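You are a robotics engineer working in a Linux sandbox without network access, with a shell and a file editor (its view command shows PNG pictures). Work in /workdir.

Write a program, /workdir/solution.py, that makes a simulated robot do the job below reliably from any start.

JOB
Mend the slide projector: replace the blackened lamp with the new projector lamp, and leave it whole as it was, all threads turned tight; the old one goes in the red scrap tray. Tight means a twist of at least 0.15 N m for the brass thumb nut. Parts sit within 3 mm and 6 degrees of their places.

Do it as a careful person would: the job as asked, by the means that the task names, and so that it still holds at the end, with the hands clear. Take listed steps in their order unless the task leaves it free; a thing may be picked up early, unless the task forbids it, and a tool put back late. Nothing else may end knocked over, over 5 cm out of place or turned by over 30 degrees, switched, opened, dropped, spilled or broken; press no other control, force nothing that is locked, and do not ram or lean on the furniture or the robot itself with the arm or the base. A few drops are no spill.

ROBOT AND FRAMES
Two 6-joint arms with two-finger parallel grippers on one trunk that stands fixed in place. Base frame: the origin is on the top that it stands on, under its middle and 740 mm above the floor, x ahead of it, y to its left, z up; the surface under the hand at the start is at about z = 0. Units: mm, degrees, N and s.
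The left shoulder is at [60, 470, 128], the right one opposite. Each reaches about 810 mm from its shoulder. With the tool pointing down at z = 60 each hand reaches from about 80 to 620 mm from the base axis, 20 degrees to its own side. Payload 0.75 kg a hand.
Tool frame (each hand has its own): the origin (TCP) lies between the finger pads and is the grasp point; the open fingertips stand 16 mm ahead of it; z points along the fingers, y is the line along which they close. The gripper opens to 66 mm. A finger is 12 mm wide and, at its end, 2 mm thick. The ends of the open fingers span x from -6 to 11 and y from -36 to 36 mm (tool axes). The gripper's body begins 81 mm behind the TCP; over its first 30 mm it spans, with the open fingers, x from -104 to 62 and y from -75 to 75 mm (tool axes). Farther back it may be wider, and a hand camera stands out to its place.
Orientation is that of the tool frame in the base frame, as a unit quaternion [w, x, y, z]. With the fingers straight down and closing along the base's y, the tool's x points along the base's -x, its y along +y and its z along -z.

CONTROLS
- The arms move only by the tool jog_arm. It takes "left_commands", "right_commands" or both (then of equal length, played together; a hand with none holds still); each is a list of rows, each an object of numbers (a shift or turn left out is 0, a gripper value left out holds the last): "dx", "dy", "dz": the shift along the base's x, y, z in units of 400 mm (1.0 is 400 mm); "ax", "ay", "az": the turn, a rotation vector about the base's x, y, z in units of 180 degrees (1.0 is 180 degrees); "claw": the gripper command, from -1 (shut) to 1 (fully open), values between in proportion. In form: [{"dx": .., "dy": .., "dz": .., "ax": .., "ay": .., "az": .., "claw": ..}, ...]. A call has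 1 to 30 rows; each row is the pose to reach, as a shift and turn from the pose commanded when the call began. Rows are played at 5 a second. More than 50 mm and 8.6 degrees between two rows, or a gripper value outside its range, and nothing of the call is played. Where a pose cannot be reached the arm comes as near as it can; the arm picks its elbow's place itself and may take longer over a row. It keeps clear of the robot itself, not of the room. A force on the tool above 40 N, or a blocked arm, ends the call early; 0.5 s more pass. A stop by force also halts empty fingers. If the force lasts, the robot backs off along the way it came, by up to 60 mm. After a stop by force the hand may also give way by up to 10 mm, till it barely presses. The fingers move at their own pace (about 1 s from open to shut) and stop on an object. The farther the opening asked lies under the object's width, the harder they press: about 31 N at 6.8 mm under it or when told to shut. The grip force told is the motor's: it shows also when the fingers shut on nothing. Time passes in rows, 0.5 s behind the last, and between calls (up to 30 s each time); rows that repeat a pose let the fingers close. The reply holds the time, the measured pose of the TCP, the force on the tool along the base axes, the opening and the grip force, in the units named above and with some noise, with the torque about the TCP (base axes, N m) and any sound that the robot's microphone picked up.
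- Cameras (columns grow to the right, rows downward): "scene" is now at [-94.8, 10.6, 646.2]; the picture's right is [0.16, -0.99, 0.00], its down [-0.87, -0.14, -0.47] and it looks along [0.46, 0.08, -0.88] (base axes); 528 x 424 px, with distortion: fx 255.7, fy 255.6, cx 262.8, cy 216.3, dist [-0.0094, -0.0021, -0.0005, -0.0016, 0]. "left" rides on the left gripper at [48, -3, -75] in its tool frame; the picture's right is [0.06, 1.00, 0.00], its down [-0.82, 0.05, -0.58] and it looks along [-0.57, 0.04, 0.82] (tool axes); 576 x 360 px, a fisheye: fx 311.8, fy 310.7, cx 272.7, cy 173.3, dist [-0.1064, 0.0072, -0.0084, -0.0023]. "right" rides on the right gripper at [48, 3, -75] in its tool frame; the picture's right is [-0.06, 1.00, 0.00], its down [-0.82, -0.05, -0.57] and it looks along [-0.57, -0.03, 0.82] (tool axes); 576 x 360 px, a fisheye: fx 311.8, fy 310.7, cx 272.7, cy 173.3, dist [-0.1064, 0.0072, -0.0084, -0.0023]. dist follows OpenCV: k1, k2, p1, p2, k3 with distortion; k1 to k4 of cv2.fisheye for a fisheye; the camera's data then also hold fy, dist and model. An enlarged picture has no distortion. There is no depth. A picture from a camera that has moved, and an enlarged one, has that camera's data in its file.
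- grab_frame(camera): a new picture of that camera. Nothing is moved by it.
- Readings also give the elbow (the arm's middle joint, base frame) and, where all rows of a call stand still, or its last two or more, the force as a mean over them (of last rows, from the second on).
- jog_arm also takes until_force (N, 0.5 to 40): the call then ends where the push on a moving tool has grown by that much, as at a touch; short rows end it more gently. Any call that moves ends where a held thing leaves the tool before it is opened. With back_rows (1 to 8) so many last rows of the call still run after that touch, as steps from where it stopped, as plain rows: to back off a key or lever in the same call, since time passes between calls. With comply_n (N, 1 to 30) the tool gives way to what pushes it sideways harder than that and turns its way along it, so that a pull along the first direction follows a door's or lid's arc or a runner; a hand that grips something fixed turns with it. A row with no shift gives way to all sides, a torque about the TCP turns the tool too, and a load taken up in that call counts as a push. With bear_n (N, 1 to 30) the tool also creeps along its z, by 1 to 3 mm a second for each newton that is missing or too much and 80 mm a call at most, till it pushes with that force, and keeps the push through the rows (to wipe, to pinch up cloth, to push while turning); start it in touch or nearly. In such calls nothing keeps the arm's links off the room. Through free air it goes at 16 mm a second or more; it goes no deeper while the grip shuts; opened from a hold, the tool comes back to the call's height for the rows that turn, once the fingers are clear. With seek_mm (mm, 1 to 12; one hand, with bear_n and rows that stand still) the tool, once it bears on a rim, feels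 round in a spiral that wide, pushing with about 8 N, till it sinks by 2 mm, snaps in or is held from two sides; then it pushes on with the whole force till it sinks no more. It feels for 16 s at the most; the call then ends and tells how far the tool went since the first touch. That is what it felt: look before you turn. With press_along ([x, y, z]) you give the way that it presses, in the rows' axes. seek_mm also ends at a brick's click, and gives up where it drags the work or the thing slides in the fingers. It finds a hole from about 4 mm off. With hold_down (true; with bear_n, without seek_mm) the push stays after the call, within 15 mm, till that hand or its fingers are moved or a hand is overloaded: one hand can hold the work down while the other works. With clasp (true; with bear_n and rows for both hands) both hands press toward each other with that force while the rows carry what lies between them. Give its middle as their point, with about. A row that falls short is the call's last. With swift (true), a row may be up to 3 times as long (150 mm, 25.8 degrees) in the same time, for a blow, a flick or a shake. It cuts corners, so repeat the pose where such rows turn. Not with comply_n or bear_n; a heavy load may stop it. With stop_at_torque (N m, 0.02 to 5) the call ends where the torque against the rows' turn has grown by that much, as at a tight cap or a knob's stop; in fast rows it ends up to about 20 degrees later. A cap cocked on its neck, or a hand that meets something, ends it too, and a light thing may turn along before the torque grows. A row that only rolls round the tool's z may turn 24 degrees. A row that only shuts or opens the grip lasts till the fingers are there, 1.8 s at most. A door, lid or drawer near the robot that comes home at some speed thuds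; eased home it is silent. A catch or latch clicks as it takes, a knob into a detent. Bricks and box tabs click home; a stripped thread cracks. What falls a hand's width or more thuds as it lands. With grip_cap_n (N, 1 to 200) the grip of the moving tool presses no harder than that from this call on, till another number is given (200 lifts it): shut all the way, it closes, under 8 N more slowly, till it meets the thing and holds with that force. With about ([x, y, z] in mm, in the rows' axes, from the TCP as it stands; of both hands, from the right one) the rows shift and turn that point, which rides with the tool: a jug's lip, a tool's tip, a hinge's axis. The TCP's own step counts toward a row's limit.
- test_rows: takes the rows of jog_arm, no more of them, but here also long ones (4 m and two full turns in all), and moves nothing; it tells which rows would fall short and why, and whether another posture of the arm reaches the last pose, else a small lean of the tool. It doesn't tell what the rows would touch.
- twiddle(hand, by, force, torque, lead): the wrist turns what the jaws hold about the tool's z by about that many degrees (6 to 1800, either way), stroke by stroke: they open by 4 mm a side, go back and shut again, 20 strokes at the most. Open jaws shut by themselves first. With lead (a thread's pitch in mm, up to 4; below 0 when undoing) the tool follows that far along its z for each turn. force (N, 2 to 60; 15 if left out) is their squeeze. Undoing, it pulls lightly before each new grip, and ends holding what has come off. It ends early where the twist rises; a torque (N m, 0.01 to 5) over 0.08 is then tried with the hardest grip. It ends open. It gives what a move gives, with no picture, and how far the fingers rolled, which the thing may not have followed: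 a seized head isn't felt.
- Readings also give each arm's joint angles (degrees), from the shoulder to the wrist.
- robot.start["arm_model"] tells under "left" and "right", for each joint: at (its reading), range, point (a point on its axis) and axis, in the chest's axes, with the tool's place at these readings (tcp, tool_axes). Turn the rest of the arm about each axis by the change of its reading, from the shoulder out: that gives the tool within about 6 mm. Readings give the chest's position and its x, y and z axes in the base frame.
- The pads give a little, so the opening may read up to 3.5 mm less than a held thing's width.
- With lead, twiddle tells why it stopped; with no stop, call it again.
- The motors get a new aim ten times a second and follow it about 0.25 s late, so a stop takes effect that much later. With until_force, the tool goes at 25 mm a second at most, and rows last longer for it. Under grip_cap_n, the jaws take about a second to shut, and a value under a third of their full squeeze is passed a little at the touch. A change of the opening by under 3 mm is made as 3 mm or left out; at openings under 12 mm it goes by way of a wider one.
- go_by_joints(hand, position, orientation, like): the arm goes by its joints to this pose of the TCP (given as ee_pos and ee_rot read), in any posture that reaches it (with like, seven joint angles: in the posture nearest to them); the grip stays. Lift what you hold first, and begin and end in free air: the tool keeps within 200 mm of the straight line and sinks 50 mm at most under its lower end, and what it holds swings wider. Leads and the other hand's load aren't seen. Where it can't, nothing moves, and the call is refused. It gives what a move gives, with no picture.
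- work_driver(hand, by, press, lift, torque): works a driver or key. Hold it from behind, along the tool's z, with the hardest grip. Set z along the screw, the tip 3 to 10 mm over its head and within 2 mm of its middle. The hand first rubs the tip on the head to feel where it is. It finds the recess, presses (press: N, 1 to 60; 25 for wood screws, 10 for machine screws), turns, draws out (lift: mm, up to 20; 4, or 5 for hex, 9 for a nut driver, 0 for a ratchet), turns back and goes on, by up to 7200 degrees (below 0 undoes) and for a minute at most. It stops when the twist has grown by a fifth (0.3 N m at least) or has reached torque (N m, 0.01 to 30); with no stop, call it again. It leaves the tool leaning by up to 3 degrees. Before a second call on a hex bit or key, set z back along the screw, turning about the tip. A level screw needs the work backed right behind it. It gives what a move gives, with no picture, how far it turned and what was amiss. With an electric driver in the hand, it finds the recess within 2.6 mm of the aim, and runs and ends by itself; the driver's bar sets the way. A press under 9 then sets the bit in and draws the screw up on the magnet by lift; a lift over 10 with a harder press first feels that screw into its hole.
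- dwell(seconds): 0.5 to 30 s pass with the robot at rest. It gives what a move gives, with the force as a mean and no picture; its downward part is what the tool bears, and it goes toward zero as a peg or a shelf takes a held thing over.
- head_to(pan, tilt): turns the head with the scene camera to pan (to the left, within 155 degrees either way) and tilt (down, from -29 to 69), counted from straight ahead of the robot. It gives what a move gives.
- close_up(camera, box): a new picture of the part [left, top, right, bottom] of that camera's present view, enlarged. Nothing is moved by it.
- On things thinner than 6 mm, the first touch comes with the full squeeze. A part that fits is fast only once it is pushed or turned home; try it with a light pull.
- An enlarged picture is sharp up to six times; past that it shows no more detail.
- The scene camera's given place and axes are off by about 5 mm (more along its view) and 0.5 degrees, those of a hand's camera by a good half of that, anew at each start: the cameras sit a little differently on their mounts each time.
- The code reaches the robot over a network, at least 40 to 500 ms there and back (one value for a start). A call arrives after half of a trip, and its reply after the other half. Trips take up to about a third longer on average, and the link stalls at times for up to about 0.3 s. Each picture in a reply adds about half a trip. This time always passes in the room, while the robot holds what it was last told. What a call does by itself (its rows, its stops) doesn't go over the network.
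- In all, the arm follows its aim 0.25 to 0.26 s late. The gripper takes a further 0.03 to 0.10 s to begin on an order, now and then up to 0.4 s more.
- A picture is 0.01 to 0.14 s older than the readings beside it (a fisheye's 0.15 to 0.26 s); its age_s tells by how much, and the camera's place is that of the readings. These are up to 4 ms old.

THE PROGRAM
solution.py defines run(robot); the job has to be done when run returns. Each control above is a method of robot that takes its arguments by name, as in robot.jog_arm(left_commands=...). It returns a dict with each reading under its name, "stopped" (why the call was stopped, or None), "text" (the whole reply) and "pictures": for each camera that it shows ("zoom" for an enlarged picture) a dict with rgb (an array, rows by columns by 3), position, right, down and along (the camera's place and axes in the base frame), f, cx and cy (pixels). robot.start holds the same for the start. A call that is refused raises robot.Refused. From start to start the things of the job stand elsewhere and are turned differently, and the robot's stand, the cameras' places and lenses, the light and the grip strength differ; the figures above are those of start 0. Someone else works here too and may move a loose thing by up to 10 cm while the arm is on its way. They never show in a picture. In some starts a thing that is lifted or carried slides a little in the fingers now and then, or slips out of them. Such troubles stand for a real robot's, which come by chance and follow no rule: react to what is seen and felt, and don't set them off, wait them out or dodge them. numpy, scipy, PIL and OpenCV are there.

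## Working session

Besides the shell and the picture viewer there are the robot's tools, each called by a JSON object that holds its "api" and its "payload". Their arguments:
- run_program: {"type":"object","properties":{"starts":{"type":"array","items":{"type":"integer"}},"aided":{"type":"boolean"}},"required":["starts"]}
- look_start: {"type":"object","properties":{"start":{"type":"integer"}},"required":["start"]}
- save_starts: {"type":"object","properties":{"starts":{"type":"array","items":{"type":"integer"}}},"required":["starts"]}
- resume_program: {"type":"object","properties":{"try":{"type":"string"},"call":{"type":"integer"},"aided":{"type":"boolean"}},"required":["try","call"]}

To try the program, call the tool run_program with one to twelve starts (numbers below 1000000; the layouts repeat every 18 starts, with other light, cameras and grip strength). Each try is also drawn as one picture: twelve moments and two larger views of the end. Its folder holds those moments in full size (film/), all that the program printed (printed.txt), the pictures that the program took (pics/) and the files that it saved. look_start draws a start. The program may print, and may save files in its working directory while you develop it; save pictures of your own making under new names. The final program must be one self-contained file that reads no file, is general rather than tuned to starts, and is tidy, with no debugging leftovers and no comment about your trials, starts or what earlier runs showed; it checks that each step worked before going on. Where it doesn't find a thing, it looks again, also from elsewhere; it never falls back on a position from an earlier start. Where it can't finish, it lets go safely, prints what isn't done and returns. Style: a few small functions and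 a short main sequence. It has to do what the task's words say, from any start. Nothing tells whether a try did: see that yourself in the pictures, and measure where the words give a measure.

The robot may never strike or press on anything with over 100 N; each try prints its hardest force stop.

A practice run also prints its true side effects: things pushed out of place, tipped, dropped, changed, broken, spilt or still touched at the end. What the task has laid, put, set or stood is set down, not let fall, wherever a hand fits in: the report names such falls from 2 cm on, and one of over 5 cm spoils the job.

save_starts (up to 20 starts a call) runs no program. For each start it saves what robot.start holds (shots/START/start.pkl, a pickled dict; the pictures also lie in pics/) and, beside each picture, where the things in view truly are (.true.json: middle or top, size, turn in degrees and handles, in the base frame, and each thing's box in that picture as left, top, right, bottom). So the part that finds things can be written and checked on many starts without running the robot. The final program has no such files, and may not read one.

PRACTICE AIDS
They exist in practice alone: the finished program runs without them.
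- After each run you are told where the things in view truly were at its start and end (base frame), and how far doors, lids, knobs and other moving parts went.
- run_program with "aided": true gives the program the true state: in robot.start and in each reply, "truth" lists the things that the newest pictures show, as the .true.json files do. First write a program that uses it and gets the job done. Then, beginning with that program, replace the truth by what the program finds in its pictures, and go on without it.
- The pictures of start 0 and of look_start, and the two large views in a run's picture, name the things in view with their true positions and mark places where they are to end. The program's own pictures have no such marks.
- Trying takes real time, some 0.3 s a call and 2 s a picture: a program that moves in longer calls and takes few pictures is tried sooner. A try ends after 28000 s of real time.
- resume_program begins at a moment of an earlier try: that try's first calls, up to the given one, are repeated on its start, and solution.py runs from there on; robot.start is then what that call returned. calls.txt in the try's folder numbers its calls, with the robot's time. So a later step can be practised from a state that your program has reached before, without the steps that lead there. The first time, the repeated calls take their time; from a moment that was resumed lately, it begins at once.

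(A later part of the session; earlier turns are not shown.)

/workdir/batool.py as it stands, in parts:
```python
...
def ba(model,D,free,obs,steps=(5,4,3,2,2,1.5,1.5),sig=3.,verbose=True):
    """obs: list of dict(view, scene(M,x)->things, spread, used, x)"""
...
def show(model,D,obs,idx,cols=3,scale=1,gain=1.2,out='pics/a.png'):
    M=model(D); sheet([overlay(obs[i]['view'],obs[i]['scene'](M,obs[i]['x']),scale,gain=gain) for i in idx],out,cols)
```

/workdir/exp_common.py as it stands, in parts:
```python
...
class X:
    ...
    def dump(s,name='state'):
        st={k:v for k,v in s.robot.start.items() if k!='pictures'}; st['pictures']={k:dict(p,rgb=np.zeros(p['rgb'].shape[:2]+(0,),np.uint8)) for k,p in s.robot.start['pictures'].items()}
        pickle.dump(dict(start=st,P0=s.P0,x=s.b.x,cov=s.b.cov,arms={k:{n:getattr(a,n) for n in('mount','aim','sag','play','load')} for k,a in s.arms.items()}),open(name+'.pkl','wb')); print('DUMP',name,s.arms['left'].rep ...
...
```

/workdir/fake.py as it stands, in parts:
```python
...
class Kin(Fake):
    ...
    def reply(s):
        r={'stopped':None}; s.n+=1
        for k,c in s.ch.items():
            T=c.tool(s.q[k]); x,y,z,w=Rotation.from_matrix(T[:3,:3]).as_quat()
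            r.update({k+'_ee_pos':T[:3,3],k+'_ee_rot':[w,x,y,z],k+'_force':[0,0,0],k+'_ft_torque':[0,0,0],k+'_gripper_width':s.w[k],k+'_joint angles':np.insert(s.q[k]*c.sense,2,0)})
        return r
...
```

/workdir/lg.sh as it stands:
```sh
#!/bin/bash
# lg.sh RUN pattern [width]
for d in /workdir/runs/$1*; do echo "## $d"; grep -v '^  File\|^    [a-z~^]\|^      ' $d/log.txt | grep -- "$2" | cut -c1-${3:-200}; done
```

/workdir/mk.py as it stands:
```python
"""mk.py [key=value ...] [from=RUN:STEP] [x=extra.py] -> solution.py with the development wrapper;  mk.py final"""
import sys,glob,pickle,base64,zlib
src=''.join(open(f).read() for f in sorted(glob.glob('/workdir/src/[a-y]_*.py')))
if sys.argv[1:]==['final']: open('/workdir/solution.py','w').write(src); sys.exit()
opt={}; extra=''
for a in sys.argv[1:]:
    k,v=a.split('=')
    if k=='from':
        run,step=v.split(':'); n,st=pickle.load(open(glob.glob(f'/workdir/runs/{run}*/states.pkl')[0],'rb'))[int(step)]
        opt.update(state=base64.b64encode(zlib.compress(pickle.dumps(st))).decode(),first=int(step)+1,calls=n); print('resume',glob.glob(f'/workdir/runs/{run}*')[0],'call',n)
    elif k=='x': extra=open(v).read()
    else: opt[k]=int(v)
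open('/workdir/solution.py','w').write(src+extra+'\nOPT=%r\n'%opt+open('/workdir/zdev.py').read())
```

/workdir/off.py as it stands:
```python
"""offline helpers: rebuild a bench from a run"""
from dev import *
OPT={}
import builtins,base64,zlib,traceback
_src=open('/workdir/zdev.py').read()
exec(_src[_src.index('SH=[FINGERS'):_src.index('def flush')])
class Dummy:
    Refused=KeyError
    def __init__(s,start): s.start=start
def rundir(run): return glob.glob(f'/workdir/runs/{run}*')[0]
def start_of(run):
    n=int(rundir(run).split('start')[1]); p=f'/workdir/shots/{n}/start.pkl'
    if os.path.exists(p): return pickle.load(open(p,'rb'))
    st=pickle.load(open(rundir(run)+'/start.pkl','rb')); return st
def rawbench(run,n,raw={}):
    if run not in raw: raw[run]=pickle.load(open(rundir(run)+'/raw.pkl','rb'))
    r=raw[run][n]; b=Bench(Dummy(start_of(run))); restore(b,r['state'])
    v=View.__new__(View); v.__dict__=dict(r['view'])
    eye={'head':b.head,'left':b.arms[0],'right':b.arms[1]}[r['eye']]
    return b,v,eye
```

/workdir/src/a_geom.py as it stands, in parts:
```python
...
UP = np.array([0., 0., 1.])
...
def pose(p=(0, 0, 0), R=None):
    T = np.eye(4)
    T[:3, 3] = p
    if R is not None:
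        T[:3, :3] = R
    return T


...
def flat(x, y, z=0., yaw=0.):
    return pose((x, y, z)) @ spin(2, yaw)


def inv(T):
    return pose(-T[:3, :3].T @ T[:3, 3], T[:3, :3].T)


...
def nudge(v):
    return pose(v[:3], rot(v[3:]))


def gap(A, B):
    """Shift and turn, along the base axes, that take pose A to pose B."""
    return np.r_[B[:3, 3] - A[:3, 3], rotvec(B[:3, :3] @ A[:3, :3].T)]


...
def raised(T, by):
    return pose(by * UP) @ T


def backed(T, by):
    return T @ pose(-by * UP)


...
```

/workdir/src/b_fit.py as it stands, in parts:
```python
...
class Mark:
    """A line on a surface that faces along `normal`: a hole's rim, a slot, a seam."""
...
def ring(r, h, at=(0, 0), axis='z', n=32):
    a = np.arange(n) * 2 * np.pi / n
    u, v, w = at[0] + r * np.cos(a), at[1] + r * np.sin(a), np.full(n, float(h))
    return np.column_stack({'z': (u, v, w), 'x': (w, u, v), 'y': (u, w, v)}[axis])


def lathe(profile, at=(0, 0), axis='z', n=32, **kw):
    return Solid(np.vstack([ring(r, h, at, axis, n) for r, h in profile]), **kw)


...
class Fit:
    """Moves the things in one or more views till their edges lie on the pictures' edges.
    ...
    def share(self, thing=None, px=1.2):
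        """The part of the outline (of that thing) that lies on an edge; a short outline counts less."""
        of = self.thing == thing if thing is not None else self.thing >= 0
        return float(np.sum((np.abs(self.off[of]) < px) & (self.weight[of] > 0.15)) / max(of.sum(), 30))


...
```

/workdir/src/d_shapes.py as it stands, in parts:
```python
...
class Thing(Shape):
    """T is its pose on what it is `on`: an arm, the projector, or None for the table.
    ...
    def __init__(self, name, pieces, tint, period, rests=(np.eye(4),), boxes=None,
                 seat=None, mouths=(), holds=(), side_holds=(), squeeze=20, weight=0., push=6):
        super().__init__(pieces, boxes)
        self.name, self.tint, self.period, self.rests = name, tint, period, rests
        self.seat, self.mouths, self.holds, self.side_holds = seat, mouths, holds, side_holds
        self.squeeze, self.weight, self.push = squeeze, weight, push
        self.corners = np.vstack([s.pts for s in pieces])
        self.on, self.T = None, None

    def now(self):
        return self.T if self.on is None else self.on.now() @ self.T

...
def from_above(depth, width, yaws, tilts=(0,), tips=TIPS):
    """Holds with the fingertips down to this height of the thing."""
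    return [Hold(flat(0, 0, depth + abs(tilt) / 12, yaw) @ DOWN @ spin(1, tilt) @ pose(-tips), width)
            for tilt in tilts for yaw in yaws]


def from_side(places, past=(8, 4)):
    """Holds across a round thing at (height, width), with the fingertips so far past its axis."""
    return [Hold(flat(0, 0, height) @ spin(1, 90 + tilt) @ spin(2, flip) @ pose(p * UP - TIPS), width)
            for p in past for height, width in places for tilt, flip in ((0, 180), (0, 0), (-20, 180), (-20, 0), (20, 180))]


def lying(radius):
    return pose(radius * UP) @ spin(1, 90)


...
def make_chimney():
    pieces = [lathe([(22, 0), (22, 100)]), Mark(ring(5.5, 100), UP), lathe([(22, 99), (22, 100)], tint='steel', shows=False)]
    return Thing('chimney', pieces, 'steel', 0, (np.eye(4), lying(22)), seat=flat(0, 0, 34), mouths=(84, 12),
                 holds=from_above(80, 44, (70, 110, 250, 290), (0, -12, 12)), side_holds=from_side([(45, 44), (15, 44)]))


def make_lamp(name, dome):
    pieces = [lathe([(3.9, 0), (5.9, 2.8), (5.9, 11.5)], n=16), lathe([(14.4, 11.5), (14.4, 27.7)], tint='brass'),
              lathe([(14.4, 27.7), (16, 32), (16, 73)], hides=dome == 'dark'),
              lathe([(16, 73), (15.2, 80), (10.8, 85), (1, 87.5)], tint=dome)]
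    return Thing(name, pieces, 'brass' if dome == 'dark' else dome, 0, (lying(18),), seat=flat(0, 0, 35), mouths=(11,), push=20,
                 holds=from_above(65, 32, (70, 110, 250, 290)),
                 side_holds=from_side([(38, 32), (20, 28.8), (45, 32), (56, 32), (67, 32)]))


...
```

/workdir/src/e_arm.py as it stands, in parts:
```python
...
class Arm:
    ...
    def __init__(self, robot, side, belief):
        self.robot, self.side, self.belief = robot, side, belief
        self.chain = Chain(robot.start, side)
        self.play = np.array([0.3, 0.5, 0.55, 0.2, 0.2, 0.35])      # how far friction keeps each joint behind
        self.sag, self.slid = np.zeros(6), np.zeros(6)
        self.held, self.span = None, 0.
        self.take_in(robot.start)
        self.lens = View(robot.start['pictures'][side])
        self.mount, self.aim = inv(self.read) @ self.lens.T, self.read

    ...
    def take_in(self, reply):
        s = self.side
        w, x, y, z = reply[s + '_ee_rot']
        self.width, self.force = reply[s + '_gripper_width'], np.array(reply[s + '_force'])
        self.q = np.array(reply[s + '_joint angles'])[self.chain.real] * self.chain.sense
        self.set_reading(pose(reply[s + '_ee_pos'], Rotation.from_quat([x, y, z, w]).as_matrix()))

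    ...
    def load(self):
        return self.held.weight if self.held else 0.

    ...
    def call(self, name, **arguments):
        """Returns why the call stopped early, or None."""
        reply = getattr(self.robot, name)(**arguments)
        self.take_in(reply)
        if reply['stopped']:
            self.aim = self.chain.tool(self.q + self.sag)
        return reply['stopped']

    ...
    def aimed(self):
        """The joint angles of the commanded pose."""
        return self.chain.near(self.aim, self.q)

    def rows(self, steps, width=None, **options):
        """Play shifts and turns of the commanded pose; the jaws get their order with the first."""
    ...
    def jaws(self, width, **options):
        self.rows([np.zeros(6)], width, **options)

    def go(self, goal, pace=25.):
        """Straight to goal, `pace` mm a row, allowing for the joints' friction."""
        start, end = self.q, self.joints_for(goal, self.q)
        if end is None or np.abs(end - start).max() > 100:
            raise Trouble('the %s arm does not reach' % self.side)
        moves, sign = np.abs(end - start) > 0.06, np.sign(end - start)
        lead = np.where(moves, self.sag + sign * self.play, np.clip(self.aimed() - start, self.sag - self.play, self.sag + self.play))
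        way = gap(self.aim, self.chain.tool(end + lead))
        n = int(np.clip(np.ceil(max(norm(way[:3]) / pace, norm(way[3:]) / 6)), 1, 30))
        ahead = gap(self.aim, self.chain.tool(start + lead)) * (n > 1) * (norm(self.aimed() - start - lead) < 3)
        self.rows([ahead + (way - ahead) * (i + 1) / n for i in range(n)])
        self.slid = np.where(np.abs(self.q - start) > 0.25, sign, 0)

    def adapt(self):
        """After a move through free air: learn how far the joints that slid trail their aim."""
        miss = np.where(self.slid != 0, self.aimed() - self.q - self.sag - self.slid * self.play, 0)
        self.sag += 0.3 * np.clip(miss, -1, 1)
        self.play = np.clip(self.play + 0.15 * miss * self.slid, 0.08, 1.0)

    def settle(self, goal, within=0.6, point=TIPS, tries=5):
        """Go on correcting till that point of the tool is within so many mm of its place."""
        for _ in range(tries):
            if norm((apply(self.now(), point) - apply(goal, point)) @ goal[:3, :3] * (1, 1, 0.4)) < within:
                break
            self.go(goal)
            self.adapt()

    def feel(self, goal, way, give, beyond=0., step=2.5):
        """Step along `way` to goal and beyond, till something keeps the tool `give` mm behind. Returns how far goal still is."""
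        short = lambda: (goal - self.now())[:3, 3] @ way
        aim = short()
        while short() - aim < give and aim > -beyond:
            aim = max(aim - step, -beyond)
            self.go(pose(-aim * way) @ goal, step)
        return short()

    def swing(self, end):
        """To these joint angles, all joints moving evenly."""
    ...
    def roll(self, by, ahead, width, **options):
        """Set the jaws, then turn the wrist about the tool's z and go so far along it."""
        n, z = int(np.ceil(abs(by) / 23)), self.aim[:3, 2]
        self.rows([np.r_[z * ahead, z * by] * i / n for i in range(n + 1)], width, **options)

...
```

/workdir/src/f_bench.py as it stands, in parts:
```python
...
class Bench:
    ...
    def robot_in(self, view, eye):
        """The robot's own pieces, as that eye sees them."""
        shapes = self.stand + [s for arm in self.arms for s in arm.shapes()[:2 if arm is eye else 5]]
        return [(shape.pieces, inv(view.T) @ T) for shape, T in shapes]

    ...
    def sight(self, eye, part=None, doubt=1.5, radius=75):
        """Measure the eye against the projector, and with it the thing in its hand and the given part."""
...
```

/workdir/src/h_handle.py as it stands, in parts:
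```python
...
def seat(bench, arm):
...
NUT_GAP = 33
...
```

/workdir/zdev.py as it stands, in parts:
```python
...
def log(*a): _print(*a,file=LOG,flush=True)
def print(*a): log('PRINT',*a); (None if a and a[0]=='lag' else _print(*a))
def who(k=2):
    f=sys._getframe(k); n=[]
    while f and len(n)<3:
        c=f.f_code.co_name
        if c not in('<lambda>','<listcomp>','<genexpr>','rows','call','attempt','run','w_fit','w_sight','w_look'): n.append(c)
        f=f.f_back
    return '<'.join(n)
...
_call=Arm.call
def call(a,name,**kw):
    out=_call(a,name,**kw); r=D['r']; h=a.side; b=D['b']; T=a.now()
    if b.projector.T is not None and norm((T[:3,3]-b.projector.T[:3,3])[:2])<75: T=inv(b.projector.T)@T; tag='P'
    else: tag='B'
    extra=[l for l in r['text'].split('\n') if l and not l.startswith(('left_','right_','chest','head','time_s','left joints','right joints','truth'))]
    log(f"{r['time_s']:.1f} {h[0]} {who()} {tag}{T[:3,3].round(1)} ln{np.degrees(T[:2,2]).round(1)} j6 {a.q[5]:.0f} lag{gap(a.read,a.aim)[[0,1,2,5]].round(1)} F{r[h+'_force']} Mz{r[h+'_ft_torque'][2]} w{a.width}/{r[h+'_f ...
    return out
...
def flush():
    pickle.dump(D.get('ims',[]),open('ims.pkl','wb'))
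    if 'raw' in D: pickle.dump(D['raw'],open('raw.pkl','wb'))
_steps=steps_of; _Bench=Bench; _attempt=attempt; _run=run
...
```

```bash
cd /workdir; cat > t7.py <<'E'
from off import *
from batool import ba,show
def model(D):
    return [lathe([(D['rf'],0),(D['rf'],D['hf'])]), Mark(ring(D['ri'],D['hf']),UP),
      lathe([(D['rc'],D['hc']),(D['rc'],D['hb']),(D['rt'],100)],sharp=50), Mark(ring(D['rh'],100),UP), lathe([(D['rg'],D['hf']+1),(D['rg'],D['hc']-1)],hides=False,sharp=100)]
D=dict(rf=23,hf=26,ri=20,rc=22.6,hc=72,hb=97,rt=22.5,rh=5.7,rg=22)
obs=[]
for run,n in [('021',i) for i in range(6) if i!=4]+[('020',11),('020',12),('018_start0',44)]:
    b,v,eye=rawbench(run,n); T=inv(v.T)@flat(361.5,260,0)@pose(50*UP)
    rest=b.robot_in(v,eye)
    sc=lambda M,x,T=T,rest=rest:[(M,T@nudge(x)@pose(-50*UP))]+rest
    M=model(D); sp=[4,4,4,1,1,.01]
    f=max((Fit([v],lambda x:[sc(M,x)],sp,[0],x=np.random.normal(size=6)*sp,steps=(12,9,7,5,3,2,1.5)) for _ in range(25)),key=lambda f:f.share())
    obs.append(dict(view=v,scene=sc,spread=sp,used=[0],x=f.x)); print(f.share(),f.x)
D=ba(model,D,list(D),obs,steps=(4,3,3,2,2,2,1.5,1.5,1.5,1.5))
for o in obs: print(o['fit'].share(),o['x'])
show(model,D,obs,range(8),4,.75)
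E
python3 t7.py
```

```text
0.738430583501006 [1.31 0.32 1.12 0.15 0.31 0.  ]
0.6735459662288931 [ 0.69  1.04  0.59  0.42  0.33 -0.  ]
0.7056672760511883 [ 3.76  1.18  0.89  0.71  0.01 -0.  ]
0.7783783783783784 [ 1.68 -2.48 -0.81 -0.47  0.25  0.  ]
0.789179104477612 [ 1.6  -1.56 -0.01 -0.52 -0.21 -0.  ]
0.7972972972972973 [ 1.66  0.09  1.28  0.06 -0.08 -0.  ]
0.8429951690821256 [ 1.57 -0.22  0.88 -0.04 -0.18 -0.  ]
0.7853403141361257 [ 1.73 -0.16  1.6   0.09  0.17 -0.  ]
4 0.735 1.6
3 0.797 0.25
3 0.805 0.6
2 0.815 0.48
2 0.816 0.47
2 0.814 0.2
1.5 0.819 0.32
1.5 0.822 0.04
1.5 0.82 0.05
1.5 0.82 0.09
rf=22.74(0.06) hf=26.16(0.10) ri=19.76(0.06) rc=22.66(0.05) hc=72.48(0.08) hb=96.02(1.01) rt=22.24(0.07) rh=5.77(0.04) rg=22.12(0.05)
0.83 [0.74 0.65 2.16 0.09 0.1  0.  ]
0.7220149253731343 [0.1  1.39 0.72 0.27 0.18 0.  ]
0.8272727272727273 [ 3.44  2.04  1.46  0.49 -0.04 -0.  ]
0.8702702702702703 [ 1.44 -3.11 -0.68 -0.29 -0.   -0.  ]
0.8420074349442379 [ 1.71 -2.01  0.26 -0.29 -0.15  0.  ]
0.8249336870026526 [ 2.05 -0.08  2.65  0.09  0.01  0.  ]
0.8368794326241135 [ 1.93 -0.03  1.95 -0.04 -0.07  0.  ]
0.8035714285714286 [ 1.91 -0.31  2.12  0.1  -0.08 -0.  ]
```

View /workdir/pics/a.png

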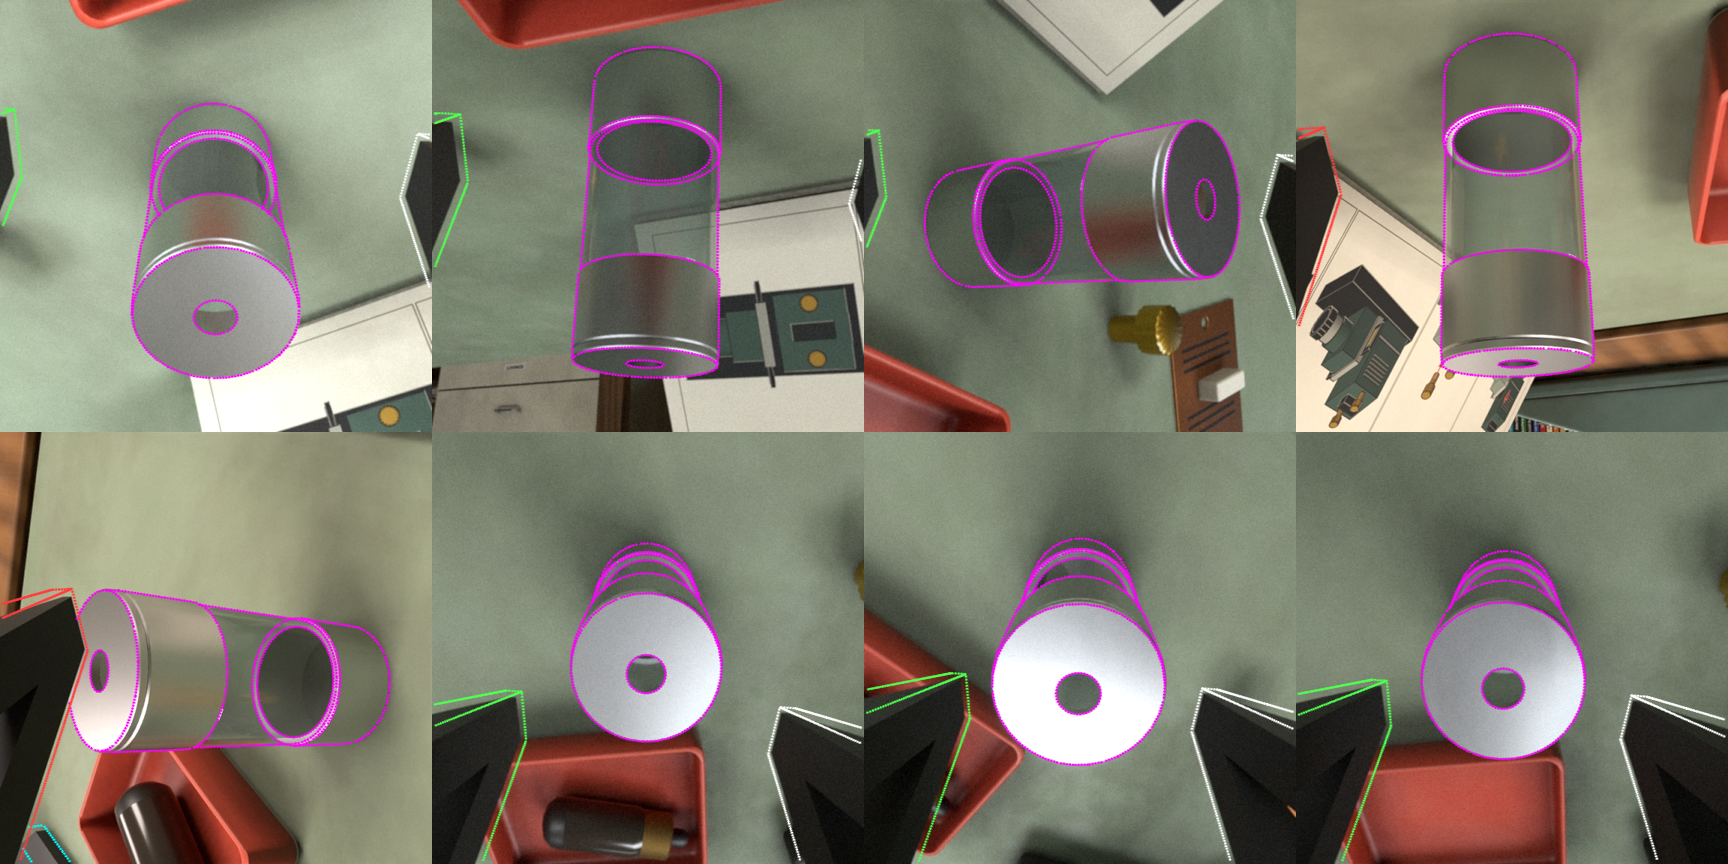

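```bash
cd /workdir; python3 - <<'E'
p='src/d_shapes.py'; s=open(p).read()
s=s.replace("""    pieces = [lathe([(22, 0), (22, 100)]), Mark(ring(5.5, 100), UP), lathe([(22, 99), (22, 100)], tint='steel', shows=False)]
    return Thing('chimney', pieces, 'steel', 0, (np.eye(4), lying(22)),""","""    pieces = [lathe([(23, 0), (23, 26.3)]), Mark(ring(20, 26.3), UP), lathe([(22.3, 26.5), (22.3, 73)], hides=False, shows=False),
              lathe([(22.9, 73), (22.9, 96.5), (22.5, 100.5)], sharp=50), Mark(ring(5.8, 100.5), UP),
              lathe([(22, 99), (22, 100)], tint='steel', shows=False)]
    return Thing('chimney', pieces, 'steel', 0, (np.eye(4), lying(23)),""")
s=s.replace("holds=from_above(80, 44, (70, 110, 250, 290), (0, -12, 12)), side_holds=from_side([(45, 44), (15, 44)]))","holds=from_above(80, 45.5, (70, 110, 250, 290), (0, -12, 12)), side_holds=from_side([(45, 45), (15, 46)]))")
s=s.replace("mouths=(11,), push=20,","mouths=(11,), squeeze=28, push=20,")
open(p,'w').write(s)
p='src/e_arm.py'; s=open(p).read()
s=s.replace("""        self.slid = np.where(np.abs(self.q - start) > 0.25, sign, 0)
""","""        self.slid = sign * moves
""")
s=s.replace("learn how far the joints that slid trail their aim.","learn how far the joints that were to move trail their aim.")
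s=s.replace("self.sag += 0.3 * np.clip(miss, -1, 1)\n        self.play = np.clip(self.play + 0.15 * miss * self.slid, 0.08, 1.0)","self.sag += 0.45 * np.clip(miss, -1, 1)\n        self.play = np.clip(self.play + 0.3 * miss * self.slid, 0.08, 1.0)")
s=s.replace("""        self.take_in(reply)
        if reply['stopped']:""","""        self.take_in(reply)
        self.snapped = 'snap' in reply['text']
        if reply['stopped']:""")
s=s.replace("self.held, self.span = None, 0.\n","self.held, self.span, self.snapped = None, 0., False\n")
s=s.replace("""            self.go(pose(-aim * way) @ goal, step)
""","""            self.go(pose(-aim * way) @ goal, step)
            if self.snapped:
                break
""")
open(p,'w').write(s)
p='zdev.py'; s=open(p).read()
s=s.replace("lag{gap(a.read,a.aim)[[0,1,2,5]].round(1)}","lag{gap(a.read,a.aim)[[0,1,2,5]].round(1) if name=='jog_arm' else ''}")
s=s.replace("out=_call(a,name,**kw);","q0=a.q; out=_call(a,name,**kw); D.setdefault('q',[]).append((a.side,who(),q0,a.q,a.aimed(),a.sag.copy(),a.play.copy(),a.load()));")
s=s.replace("    if 'raw' in D:","    pickle.dump(D.get('q',[]),open('q.pkl','wb'))\n    if 'raw' in D:")
open(p,'w').write(s)
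E
python3 mk.py last=10 raw=1 tries=1 from=020_start0:7; tail -2 runs/020_start0/calls.txt
```

```text
resume /workdir/runs/020_start0 call 338
400 601.3 s jog_arm
401 601.6 s close_up
```

{"api": "resume_program", "payload": {"try": "020_start0", "call": 338, "aided": true}}

```text
start 0: the program ran to its end; ended at 693 s after 134 calls; force stops 0; side effects: none; picture: runs/022_start0/film.png
truly, at the start (base frame, mm): slide projector middle [149.0, 99.0, 87.0], turned -87.0 degrees; lamp hood middle [146.0, 164.0, 107.0], turned -87.0 degrees; new projector lamp middle [234.0, -230.0, 24.0], turned -48.0 degrees; brass thumb nut middle [108.0, 163.0, 178.0], turned -87.0 degrees; brass thumb nut middle [184.0, 166.0, 178.0], turned -87.0 degrees; scrap top [260.0, 330.0, 4.0], turned -104.0 degrees; projector leaflet middle [563.0, 394.0, 133.0], turned -96.0 degrees; red scrap tray middle [260.0, 330.0, 15.0], turned -104.0 degrees; spare lamp parts board middle [268.0, -240.0, 11.0], turned -69.0 degrees
truly, at the end (base frame, mm): slide projector middle [149.0, 98.0, 87.0], turned -87.0 degrees; copper heat baffle middle [145.0, 163.0, 147.0], turned -87.0 degrees; lamp hood middle [146.0, 164.0, 107.0], turned -87.0 degrees; brass thumb nut middle [-2.0, 163.0, 16.0], turned -30.0 degrees; brass thumb nut middle [337.0, 160.0, 16.0], turned 8.0 degrees; blackened lamp middle [250.0, 320.0, 20.0], turned 151.0 degrees; red scrap tray middle [260.0, 329.0, 15.0], turned -104.0 degrees; spare lamp parts board middle [269.0, -241.0, 11.0], turned -69.0 degrees
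truly, parts that move: toaster browning dial turns from 0 (shut) to 250 (open) degrees: 100 at the start, 100 to 100 on the way, 100 at the end
Done.
```

```bash
cd /workdir; ./lg.sh 022 'lower_in\|seat\|MISFIT\|STEP\|inhand\|misfit' 165 | sed 's/ j6 [-0-9]*//; s/Mz[^ ]* //; s/<lower_in//' | cut -c1-150
```

```text
## /workdir/runs/022_start0
===== STEP 8 put_on ['chimney'] t 0 cpu 0
   -> chimney [363.  260.7  80.2] axis [0.01 0.   1.  ] yaw 87 inhand [-0.3  0.1 80.4] [ 0. -0. -1.] err [-2.   0.3 -0.2]
549.5 l swing<swing B[130.1 235.5 354.6] ln[-0.1 -0.6] lag F[0.7, -1.0, -2.2] w44.7/17.8  
550.8 l swing<swing P[  0.1   3.3 282.6] ln[ 0.2 -0.2] lag F[0.5, -0.8, 1.5] w44.7/18.0  
553.7 l go<seat P[  0.6   2.2 219. ] ln[ 0.2 -0.1] lag[-1.8  0.1  6.3 -0.3] F[1.2, -4.7, 1.7] w44.7/18.4  
  FIT3 l sight<seat 0.79 n907 0.1s cam [-0.1 -0.1 -0.1 -0.1  0.   0. ] | chimney 0.94 [-0.  -0.   0.1 -0.   0.2 -0. ] | new lamp 0.17 [ 0.  0.  0. -0.
555.4 l go<settle P[  0.5   2.4 217.9] ln[0.1 0.2] lag[-1.9 -0.   5.3  0.2] F[2.0, -4.2, 1.0] w44.7/17.9  
556.6 l go<feel P[  0.3   2.1 215.4] ln[0.1 0.1] lag[0.8 0.5 4.8 0.7] F[0.0, -3.1, 1.6] w44.7/17.9  
557.7 l go<feel P[  0.5   2.1 213.1] ln[0.2 0.2] lag[0.8 0.7 4.1 0.7] F[0.6, -3.2, 2.3] w44.7/18.2  
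559.1 l go<feel P[  0.    2.1 208.3] ln[0.2 0.1] lag[ 1.1 -0.8  2.3  0.1] F[-1.3, -1.0, 1.8] w44.7/17.6  
560.3 l go<feel P[  0.4   2.  207.9] ln[0.1 0.1] lag[ 2.  -3.4  7.1  0.1] F[-1.2, 1.1, -1.9] w44.7/18.1  
563.4 l go<seat P[  0.4   1.9 149.3] ln[ 0.4 -0.2] lag[ 1.4 -0.8  0.8  0. ] F[-0.9, -1.0, 2.1] w44.7/18.0  
  FIT4 l sight<seat 0.80 n784 0.1s cam [ 0.2 -0.1  0.1  0.  -0.  -0. ] | chimney 0.91 [ 0.  -0.   0.1  0.1  0.2 -0. ]
565.0 l go<settle P[ -0.2   2.5 144.9] ln[0.3 0.2] lag[-1.6 -2.3  1.6 -0.3] F[1.5, -0.4, 2.7] w44.7/18.1  
566.3 l go<feel P[  0.2   1.8 140.8] ln[-0.3  0.1] lag[-1.1 -2.5  2.6 -0.6] F[0.2, 0.5, 0.0] w44.7/18.0  
567.3 l go<feel P[  0.9   2.3 138.5] ln[0.1 0.5] lag[-1.6 -1.5  6.6 -0.1] F[1.9, -4.6, 0.6] w44.7/18.0  
568.5 l go<feel P[  0.6   2.1 136.6] ln[0.2 0.5] lag[ 0.8 -1.1  6.   0.4] F[0.3, -4.2, -0.4] w44.7/17.6  
569.8 l go<seat<put_on P[  0.6   2.1 134.3] ln[0.2 0.4] lag[ 0.9 -1.3  2.4 -0.1] F[-0.9, -1.6, 2.2] w44.7/18.1  
571.0 l go<feel<seat P[  0.8   1.  130.9] ln[-0.1  0.1] lag[ 2.  -1.1  2.3  0. ] F[-0.4, 1.0, 0.3] w44.7/18.2  
572.2 l go<feel<seat P[  1.9   1.9 129.8] ln[0.2 0.3] lag[1.9 0.2 5.8 0.2] F[0.5, -3.5, 3.4] w44.7/18.1  
573.5 l go<feel<seat P[  1.8   1.9 129.9] ln[0.3 0.3] lag[1.8 0.1 3.2 0.5] F[0.1, -4.4, 5.3] w44.7/18.1  
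574.9 l go<feel<seat P[  2.    2.  129.6] ln[0.4 0.4] lag[ 1.7  0.2 -3.8  0.5] F[0.2, 1.5, 13.3] w44.7/18.0  
576.0 l go<feel<seat P[  2.3   2.1 128.5] ln[0.6 0.5] lag[ 1.6  0.5 -4.6  0.5] F[-1.4, 2.2, 14.3] w44.7/17.7  
577.1 l go<seat<put_on P[  2.2   2.2 128.2] ln[0.4 0.4] lag[ 1.2 -1.5  1.2  0.4] F[-1.2, 5.1, 3.9] w44.7/17.8  
578.3 l jaws<let_go<seat P[  2.6   2.4 126.8] ln[0.3 0.3] lag[ 1.  -1.2  2.6  0.3] F[-0.6, 0.2, 2.1] w58.8/0.0  
579.9 l go<let_go<seat P[  1.6   2.1 164.9] ln[0.1 0.3] lag[ 1.5 -4.3 12.2  0.2] F[0.2, 0.0, -3.1] w58.8/0.2  
  FIT5 l sight<misfit<misfit 0.80 n823 0.1s cam [-0.3 -0.2  0.2  0.  -0.  -0. ] | chimney 0.91 [-0.4  0.4  3.3  0.2 -0.3 -0.5]
MISFIT chimney [2.  0.4] [ 1.65 -0.2   1.01  0.39 -0.07 -0.87]
===== STEP 9 put_on ['heat baffle'] t 579.9 cpu 2
   -> heat baffle [347.   -3.3  37.7] axis [ 0.   -0.02  1.  ] yaw -50 inhand [0.6 0.3 1.7] [ 0. -0. -1.] err [-4.   1.3  0.3]
615.4 l swing<swing P[-55.4 -13.3 280.9] ln[ 0.4 -0.2] lag F[1.6, -5.5, 1.2] w11.4/30.6  
616.7 l swing<swing P[  2.5  -0.1 203.4] ln[ 0.1 -0.2] lag F[0.1, -1.7, 0.5] w11.4/30.6  
617.8 l go<seat P[  3.1  -0.  197.3] ln[ 0.1 -0.2] lag[ 0.7 -0.4  2.6  0. ] F[-0.7, -1.1, 1.5] w11.4/31.0  
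  FIT12 l sight<seat 0.96 n877 0.1s cam [ 0.2  0.6  0.6  0.2 -0.  -0. ] | heat baffle 0.98 [-0.  -0.1 -0.1  0.1 -0.2  0.4]
619.4 l go<settle P[  3.2   0.  195.3] ln[ 0.  -0.2] lag[-0.9 -0.9  2.8  0.2] F[0.8, -0.6, 0.7] w11.4/30.9  
620.6 l go<feel P[  3.2   1.1 192.7] ln[-0.2  0.1] lag[-1.7 -1.1  2.2 -0.1] F[0.6, -0.3, 1.4] w11.4/31.0  
621.9 l go<feel P[  3.8  -0.6 190. ] ln[-0.1 -0.3] lag[-1.2 -0.7  1.9 -0.6] F[0.6, -1.1, 1.2] w11.4/31.1  
623.1 l go<feel P[  3.    0.9 187.1] ln[-0.2  0. ] lag[ 2.1 -0.2  2.   0.4] F[0.6, -0.2, 1.2] w11.4/31.1  
624.2 l go<feel P[  3.3   0.7 186.3] ln[-0.2 -0.2] lag[ 1.1 -0.2  2.1  0.5] F[-0.6, -0.3, -0.1] w11.4/31.1  
626.0 l go<seat<put_on P[  2.8   0.4 161.6] ln[-0.3  0.1] lag[-1.  -1.7  2.3 -0.6] F[0.9, -0.7, 0.6] w11.4/31.1  
627.2 l go<feel<seat P[  3.    0.2 159.9] ln[-0.3 -0.2] lag[ 1.7 -0.6  1.7  0.4] F[-1.2, -0.6, 1.4] w11.4/31.7  
628.5 l go<feel<seat P[  3.4   1.1 157. ] ln[-0.5 -0.1] lag[ 1.9 -0.1  2.2  0.1] F[-0.6, -0.3, 1.3] w11.4/30.7  
629.9 l go<feel<seat P[  3.8   0.5 156. ] ln[-0.1 -0. ] lag[-2.4 -0.3  7.3 -0.6] F[1.9, -4.2, 0.0] w11.4/31.2  
631.5 l go<feel<seat P[  3.9   0.5 155.9] ln[ 0. -0.] lag[-2.  -0.8 -1.8 -0.5] F[0.9, -0.4, 10.9] w11.4/31.0  
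632.7 l go<feel<seat P[  3.8   0.4 156. ] ln[0.4 0. ] lag[-1.7 -0.9 -4.4 -0.5] F[0.6, 1.5, 15.7] w11.4/31.1  
633.9 l go<seat<put_on P[  3.8   0.4 156. ] ln[0.4 0. ] lag[-1.4 -1.4  2.  -0.4] F[1.1, 2.1, 6.2] w11.4/30.6  
635.2 l jaws<let_go<seat P[  3.8   1.1 155.7] ln[0.4 0.3] lag[-2.1 -1.4  2.2 -0.3] F[0.3, 2.5, 3.3] w25.2/0.1  
637.0 l go<let_go<seat P[  4.7   0.3 200.6] ln[1.1 0.2] lag[ 0.2 -3.3 12.1 -0.1] F[-1.1, 0.7, -3.4] w25.2/0.0  
  FIT13 l sight<misfit<misfit 0.95 n935 0.1s cam [ 0.  -0.1 -0.3 -0.1  0.  -0. ] | heat baffle 1.00 [-0.9 -0.4  0.4  0.9  0.3  0.2]
MISFIT heat baffle [1.4 0.3] [ 0.99 -0.89  0.   -0.1   0.31  0.13]
===== STEP 10 put_on ['hood'] t 637.0 cpu 4
   -> hood [-20.7 258.5 104.2] axis [ 0.01 -0.    1.  ] yaw -79 inhand [ -0.1   0.3 131.6] [ 0.  0. -1.] err [-0.3  2.5 -0.2]
657.8 l swing<swing B[112.  291.1 460.3] ln[  4.6 -15.6] lag F[-3.0, 0.9, -11.2] w23.7/31.0  
659.2 l swing<swing P[  2.8  -0.  331.4] ln[-0.4  0. ] lag F[0.7, 0.2, -1.0] w23.7/30.9  
661.2 l go<seat P[  3.2   0.4 290.2] ln[-0.9  0.3] lag[-1.4  2.5 10.3 -0.4] F[2.3, -6.6, -0.6] w23.7/31.4  
  FIT17 l sight<seat 0.92 n209 0.1s cam [ 0. -0. -0.  0.  0.  0.] | hood 0.98 [ 0.   0.1  0.3 -0.1  1.3 -0.5]
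662.9 l go<settle P[  3.1  -2.  290.9] ln[ 1.  -0.1] lag[ 0.9  3.5 10.1  0.1] F[0.2, -6.4, 0.3] w23.7/31.1  
663.9 l go<settle P[  2.3   0.4 290.8] ln[1.1 0.2] lag[ 0.6  3.6 10.8  0.3] F[1.0, -6.4, -1.5] w23.7/31.2  
665.1 l go<feel P[  1.2  -0.  287.5] ln[1.6 0.1] lag[ 0.6  2.5 10.8  0.6] F[1.0, -6.0, 0.3] w23.7/30.7  
666.8 l go<feel P[  2.2   0.7 282.3] ln[1.  0.1] lag[ 0.7  0.1  6.5 -0.1] F[-1.3, 1.3, -4.0] w23.7/31.2  
668.1 l go<feel P[  1.8   0.3 282.6] ln[1.5 0.1] lag[-0.   2.8 10.7  0.1] F[0.6, -5.1, -2.4] w23.7/31.0  
671.7 l go<seat P[  1.5   0.5 205.1] ln[ 1.9 -0.1] lag[ 0.4 -0.2  8.4  0. ] F[0.4, -4.1, -1.5] w23.7/30.7  
  FIT18 l sight<seat 0.93 n419 0.1s cam [0.  0.6 0.2 0.2 0.  0. ] | hood 0.98 [ 0.1 -0.1 -0.4  0.  -1.1  0.4]
673.4 l go<settle P[  2.5  -1.6 198.5] ln[ 0.2 -0.1] lag[-0.3 -5.7 10.4 -0.2] F[-1.9, 5.6, -6.4] w23.7/31.0  
674.4 l go<settle P[  2.7   1.4 198.9] ln[ 0.1 -0.1] lag[ 2.5 -4.2 10.7  0.3] F[-1.7, 4.2, -6.2] w23.7/31.4  
675.5 l go<settle P[  2.2   0.3 199. ] ln[-0.1  0.1] lag[-2.1 -0.2  9.3 -0.1] F[1.8, -3.3, -2.8] w23.7/30.9  
676.5 l go<settle P[  2.2  -0.4 199. ] ln[-0.1  0.1] lag[-2.3 -0.9  9.4  0. ] F[1.6, -4.9, -1.6] w23.7/30.9  
677.5 l go<settle P[  2.3  -0.6 198.9] ln[-0.1  0.2] lag[ 1.1 -0.1  9.7  0.5] F[0.6, -4.8, -2.1] w23.7/30.5  
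678.8 l go<feel P[  3.4   0.  198. ] ln[0.3 0.1] lag[1.5 0.8 7.6 0.3] F[-0.7, -5.5, -1.9] w23.7/31.1  
680.2 l go<feel P[  3.2   0.5 193.6] ln[0.3 0.1] lag[ 1.5 -0.6  3.6  0.1] F[0.8, -0.4, -1.7] w23.7/31.1  
681.2 l go<feel P[  3.1   0.5 190.3] ln[0.4 0.2] lag[ 1.5 -0.7  4.3  0.1] F[-0.3, -1.5, -0.5] w23.7/31.1  
682.3 l go<seat<put_on P[  3.    0.7 186.6] ln[0.4 0.2] lag[ 1.3 -0.9  3.9  0.1] F[-0.2, -0.4, -0.9] w23.7/30.7  
683.3 l go<feel<seat P[  2.9   0.6 183.4] ln[0.4 0.2] lag[ 1.1 -1.1  4.9  0.2] F[-0.7, -1.3, -0.9] w23.7/30.8  
684.6 l go<feel<seat P[  1.8   0.2 181.2] ln[-0.   0.1] lag[ 1.1 -0.7  4.6  0.2] F[-0.6, -0.1, -1.9] w23.7/31.1  
685.8 l go<feel<seat P[  2.2   0.2 181.1] ln[0.2 0. ] lag[ 1.7 -1.8  2.3  0.2] F[-1.8, 0.9, 5.6] w23.7/30.9  
687.0 l go<feel<seat P[  2.2   0.3 181. ] ln[0.3 0.1] lag[ 2.6 -1.6 -0.1  0. ] F[-2.2, 0.7, 9.9] w23.7/31.3  
688.2 l go<feel<seat P[  2.6   0.4 181.1] ln[0.6 0.1] lag[ 2.4 -1.3 -2.6  0. ] F[-1.6, 1.1, 12.9] w23.7/30.8  
689.3 l go<seat<put_on P[  2.6   0.3 181. ] ln[0.6 0.1] lag[ 2.3 -1.4  3.9  0.3] F[-2.1, -2.4, 4.8] w23.7/30.9  
690.5 l jaws<let_go<seat P[  3.2   0.6 181.1] ln[0.8 0.1] lag[ 2.  -0.8  3.9  0.2] F[-0.1, -2.7, 1.4] w37.8/0.0  
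692.3 l go<let_go<seat P[  2.7   1.3 225. ] ln[1.4 0.5] lag[ 1.4 -1.8 12.3  0.1] F[-0.2, 0.2, -3.1] w37.8/0.0  
  FIT19 l sight<misfit<misfit 0.93 n782 0.1s cam [-0.4 -0.1  0.1 -0.   0.1  0. ] | hood 0.99 [ 0.1  0.1  0.1  0.7 -0.   0.1]
MISFIT hood [0.7 0.4] [ 0.57  0.2  -0.11  0.1   0.12  0.36]
```

```bash
cd /workdir; sed -i 's/squeeze=20, weight=0., push=6/squeeze=20, weight=0., push=4/' src/d_shapes.py; cat > x3.py <<'E'

def tighten(bench, arm, nut, hold, sweep):
    for k in range(12):
        try:
            arm.roll(sweep, sweep / 360, 0, grip_cap_n=12, stop_at_torque=0.06)
        except Trouble as e:
            log('STOP',e,D['r']['text']); break
        log('  lag6',(arm.q[5]-arm.aimed()[5]).round(2))
        nut.T = raised(nut.T, -min(sweep / 360, nut.T[2, 3] - nut.seat[2, 3]))
        arm.roll(-sweep, 0, NUT_GAP)
        if k in (0,3,6): bench.sight(arm,nut); log('nut',nut.T[:3,3]); nut.T = raised(nut.seat, max(nut.T[2, 3] - nut.seat[2, 3], 0))
        arm.settle(nut.now() @ hold.T, 1., (0, 0, 0), 3)
    arm.jaws(NUT_GAP); bench.sight(arm,nut); log('nut',nut.T[:3,3]); nut.T=nut.seat
    arm.roll(-60 if arm.q[5]<0 else 0.1,0,NUT_GAP)
    arm.jaws(0,grip_cap_n=200); arm.jaws(0)
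    z=arm.aim[:3,2]
    for i in range(14):
        arm.rows([np.r_[0,0,0,z*0.7]]*4)
        log('  lag6',(arm.q[5]-arm.aimed()[5]).round(2),arm.q[5].round(2),D['r'][arm.side+'_ft_torque'])
    arm.jaws(NUT_GAP)
    arm.go(backed(arm.now(), 35), 12)
E
python3 mk.py last=11 raw=1 tries=1 from=022_start0:10 x=x3.py; ./lg.sh 022 '' 150 | sed -n '/STEP 9/,/inhand/p' | cut -c1-150
```

```text
resume /workdir/runs/022_start0 call 472
===== STEP 9 put_on ['heat baffle'] t 579.9 cpu 2
582.6 l jaws<grip<pick P[  1.7   2.1 166.2] ln[0.1 0.3] j6 59 lag[ 1.3 -4.4 10.7  0.1] F[-0.4, -0.9, -2.8] Mz-0.09 w25.5/0.1  
584.0 l swing<swing<reach P[-43.   -8.9 239.6] ln[0.2 0.1] j6 59 lag F[-0.9, -0.4, -3.6] Mz0.06 w25.5/0.1  
585.9 l swing<swing<reach B[321.8  55.3  77.5] ln[-0.5  1.2] j6 -11 lag F[-2.7, 6.9, -1.1] Mz0.08 w25.5/0.1  
  FIT6 l look<measure<grip 0.56 n544 1.1s  | heat baffle 0.57 [  8.1 -18.8  -0.2  -0.9  -0.5   2.7]
   -> heat baffle [329.4  38.9   8.8] axis [-0.  0.  1.] yaw -68 err [ 14.6 -40.9   0.2]
588.5 l jaws<grip<pick B[322.2  54.5  77.6] ln[-0.5  1. ] j6 -11 lag[ 3.9 -4.1  9.1 -0. ] F[-4.5, 6.0, -1.6] Mz0.04 w25.5/0.1  
590.1 l go<reach<grip B[328.9  35.8  46.1] ln[ 0.3 -0.3] j6 -8 lag[ 1.1 -7.1  9.4 -0. ] F[-3.7, 8.2, 0.6] Mz-0.04 w25.5/0.0  
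  FIT7 l look<measure<grip 0.10 n671 0.0s  | heat baffle 0.14 [ 0.1  0.   1.2  0.  -0.5 -0.4]
   -> heat baffle [329.4  38.9   8.8] axis [-0.  0.  1.] yaw -68 err [ 14.6 -40.9   0.2]
  FIT8 l look<spot<find 0.97 n334 0.0s  | heat baffle 0.99 [ 0.   0.5  0.   0.6  0.3 -2.4]
   -> heat baffle [347.4  -3.1   8.5] axis [ 0.   -0.01  1.  ] yaw 130 err [-3.4  1.1  0.5]
592.9 l jaws<grip<pick B[329.2  34.8  45.8] ln[ 0.2 -0.4] j6 -8 lag[ 0.8 -6.1  9.7  0. ] F[-3.8, 6.8, 0.2] Mz-0.04 w25.5/0.0  
594.5 l swing<swing<reach B[350.4  -4.4  78.2] ln[-0.3  0.9] j6 10 lag F[-5.3, 11.2, -1.6] Mz-0.05 w25.5/0.1  
  FIT9 l look<measure<grip 1.00 n705 0.0s  | heat baffle 1.00 [ 0.3 -0.3 -0.1  0.2  0.   0. ]
   -> heat baffle [347.7  -3.5   8.4] axis [ 0.01 -0.01  1.  ] yaw -50 err [-3.7  1.5  0.6]
596.0 l jaws<grip<pick B[350.4  -4.6  78.2] ln[-0.6  1.1] j6 10 lag[-0.4 -5.  11.4  0.1] F[-5.8, 11.0, -1.6] Mz-0.06 w25.5/0.0  
597.5 l go<reach<grip B[349.2  -5.8  45.6] ln[-0.5  0.9] j6 10 lag[-1.9 -3.9  5.9 -0.3] F[0.8, -1.8, 3.1] Mz-0.06 w25.5/0.2  
  FIT10 l look<measure<grip 1.00 n641 0.0s  | heat baffle 1.00 [ 0.2  0.1 -0.1 -0.   0.   0.1]
   -> heat baffle [347.8  -3.3   8.3] axis [ 0.01 -0.01  1.  ] yaw -50 err [-3.8  1.3  0.7]
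599.2 l go<feel<grip B[349.2  -5.7  34.8] ln[-0.2  1.1] j6 10 lag[-1.6 -3.8  6.5 -0.7] F[0.9, -2.1, 2.4] Mz0.06 w25.5/0.2  
600.5 l go<feel<grip B[348.9  -6.6  26. ] ln[-0.4  0.7] j6 10 lag[ 2.8 -0.3  6.3  0.3] F[0.5, -1.4, 3.4] Mz0.02 w25.5/0.1  
601.5 l go<feel<grip B[348.6  -6.6  18.3] ln[-0.7  1. ] j6 10 lag[ 3.3 -0.2  7.1  0.6] F[-0.3, 0.9, 2.3] Mz-0.05 w25.5/0.2  
602.5 l go<settle<grip B[348.8  -6.8  16.9] ln[-0.6  0.9] j6 10 lag[ 4.2 -0.6 14.3  0.6] F[3.9, -7.8, 2.9] Mz-0.04 w25.5/0.0  
603.5 l go<settle<grip B[348.9  -6.5  16.9] ln[-0.5  0.8] j6 10 lag[ 4.6  0.2 17.1  0.5] F[5.9, -11.2, 2.1] Mz0.0 w25.8/0.4  
604.8 l jaws<grasp<grip B[349.5  -5.6  17.1] ln[-0.5  0.8] j6 10 lag[ 4.  -0.7 16.9  0.4] F[5.1, -10.8, 0.9] Mz-0.02 w11.4/30.5  
605.8 l jaws<grasp<grip B[349.5  -5.5  17.1] ln[-0.5  0.8] j6 10 lag[ 4.  -0.8 16.9  0.4] F[4.6, -10.0, 1.0] Mz0.02 w11.4/31.1  
607.9 l go<lift_out<pick B[350.2  -5.   24.4] ln[-0.6  1.2] j6 10 lag[ 5.4 -5.2 25.9  0.3] F[-1.5, 1.9, -3.9] Mz-0.04 w11.4/31.5  
608.9 l go<settle<lift_out B[349.6  -4.7  22.9] ln[-0.8  1.2] j6 10 lag[ 1.9 -2.  19.1 -0.4] F[5.0, -8.8, -1.7] Mz0.02 w11.4/31.0  
610.1 l go<settle<lift_out B[348.4  -3.9  19.5] ln[-1.   1.2] j6 10 lag[ 2.9 -3.4 25.   0. ] F[5.9, -11.3, -2.5] Mz0.0 w11.4/31.0  
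611.1 l go<settle<lift_out B[349.6  -5.5  28.9] ln[-0.2  0.6] j6 10 lag[ 1.5 -8.8 29.  -0.2] F[1.6, -2.5, -4.1] Mz-0.05 w11.4/31.2  
612.5 l go<lift_out<pick B[348.8  -5.8  46.5] ln[-0.3  0.9] j6 10 lag[ 0.9 -7.9 30.2 -0.3] F[-0.6, -0.1, -4.6] Mz0.08 w11.4/31.2  
  FIT11 l look<lift_out<pick 0.98 n469 0.0s  | heat baffle 0.98 [ 0.6 -0.4  0.2 -0.1  0.1 -0.6]
   -> heat baffle [347.   -3.3  37.7] axis [ 0.   -0.02  1.  ] yaw -50 inhand [0.6 0.3 1.7] [ 0. -0. -1.] err [-4.   1.3  0.3]
```

{"api": "resume_program", "payload": {"try": "022_start0", "call": 472, "aided": true}}

```text
start 0: the program ran to its end; ended at 825 s after 69 calls; force stops 0; side effects: none; picture: runs/023_start0/film.png
truly, at the start (base frame, mm): slide projector middle [149.0, 99.0, 87.0], turned -87.0 degrees; lamp hood middle [146.0, 164.0, 107.0], turned -87.0 degrees; new projector lamp middle [234.0, -230.0, 24.0], turned -48.0 degrees; brass thumb nut middle [108.0, 163.0, 178.0], turned -87.0 degrees; brass thumb nut middle [184.0, 166.0, 178.0], turned -87.0 degrees; scrap top [260.0, 330.0, 4.0], turned -104.0 degrees; projector leaflet middle [563.0, 394.0, 133.0], turned -96.0 degrees; red scrap tray middle [260.0, 330.0, 15.0], turned -104.0 degrees; spare lamp parts board middle [268.0, -240.0, 11.0], turned -69.0 degrees
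truly, at the end (base frame, mm): slide projector middle [149.0, 98.0, 87.0], turned -87.0 degrees; lamp chimney middle [146.0, 163.0, 84.0], turned -87.0 degrees; copper heat baffle middle [283.0, 28.0, 9.0], turned -62.0 degrees; lamp hood middle [144.0, 163.0, 109.0], turned -87.0 degrees; new projector lamp middle [146.0, 164.0, 79.0], turned -20.0 degrees; brass thumb nut middle [-2.0, 163.0, 16.0], turned -30.0 degrees; brass thumb nut middle [184.0, 166.0, 179.0], turned -87.0 degrees; blackened lamp middle [250.0, 320.0, 20.0], turned 151.0 degrees; scrap top [260.0, 329.0, 4.0], turned -104.0 degrees; red scrap tray middle [260.0, 329.0, 15.0], turned -104.0 degrees; spare lamp parts board middle [269.0, -241.0, 11.0], turned -69.0 degrees
Done.
```

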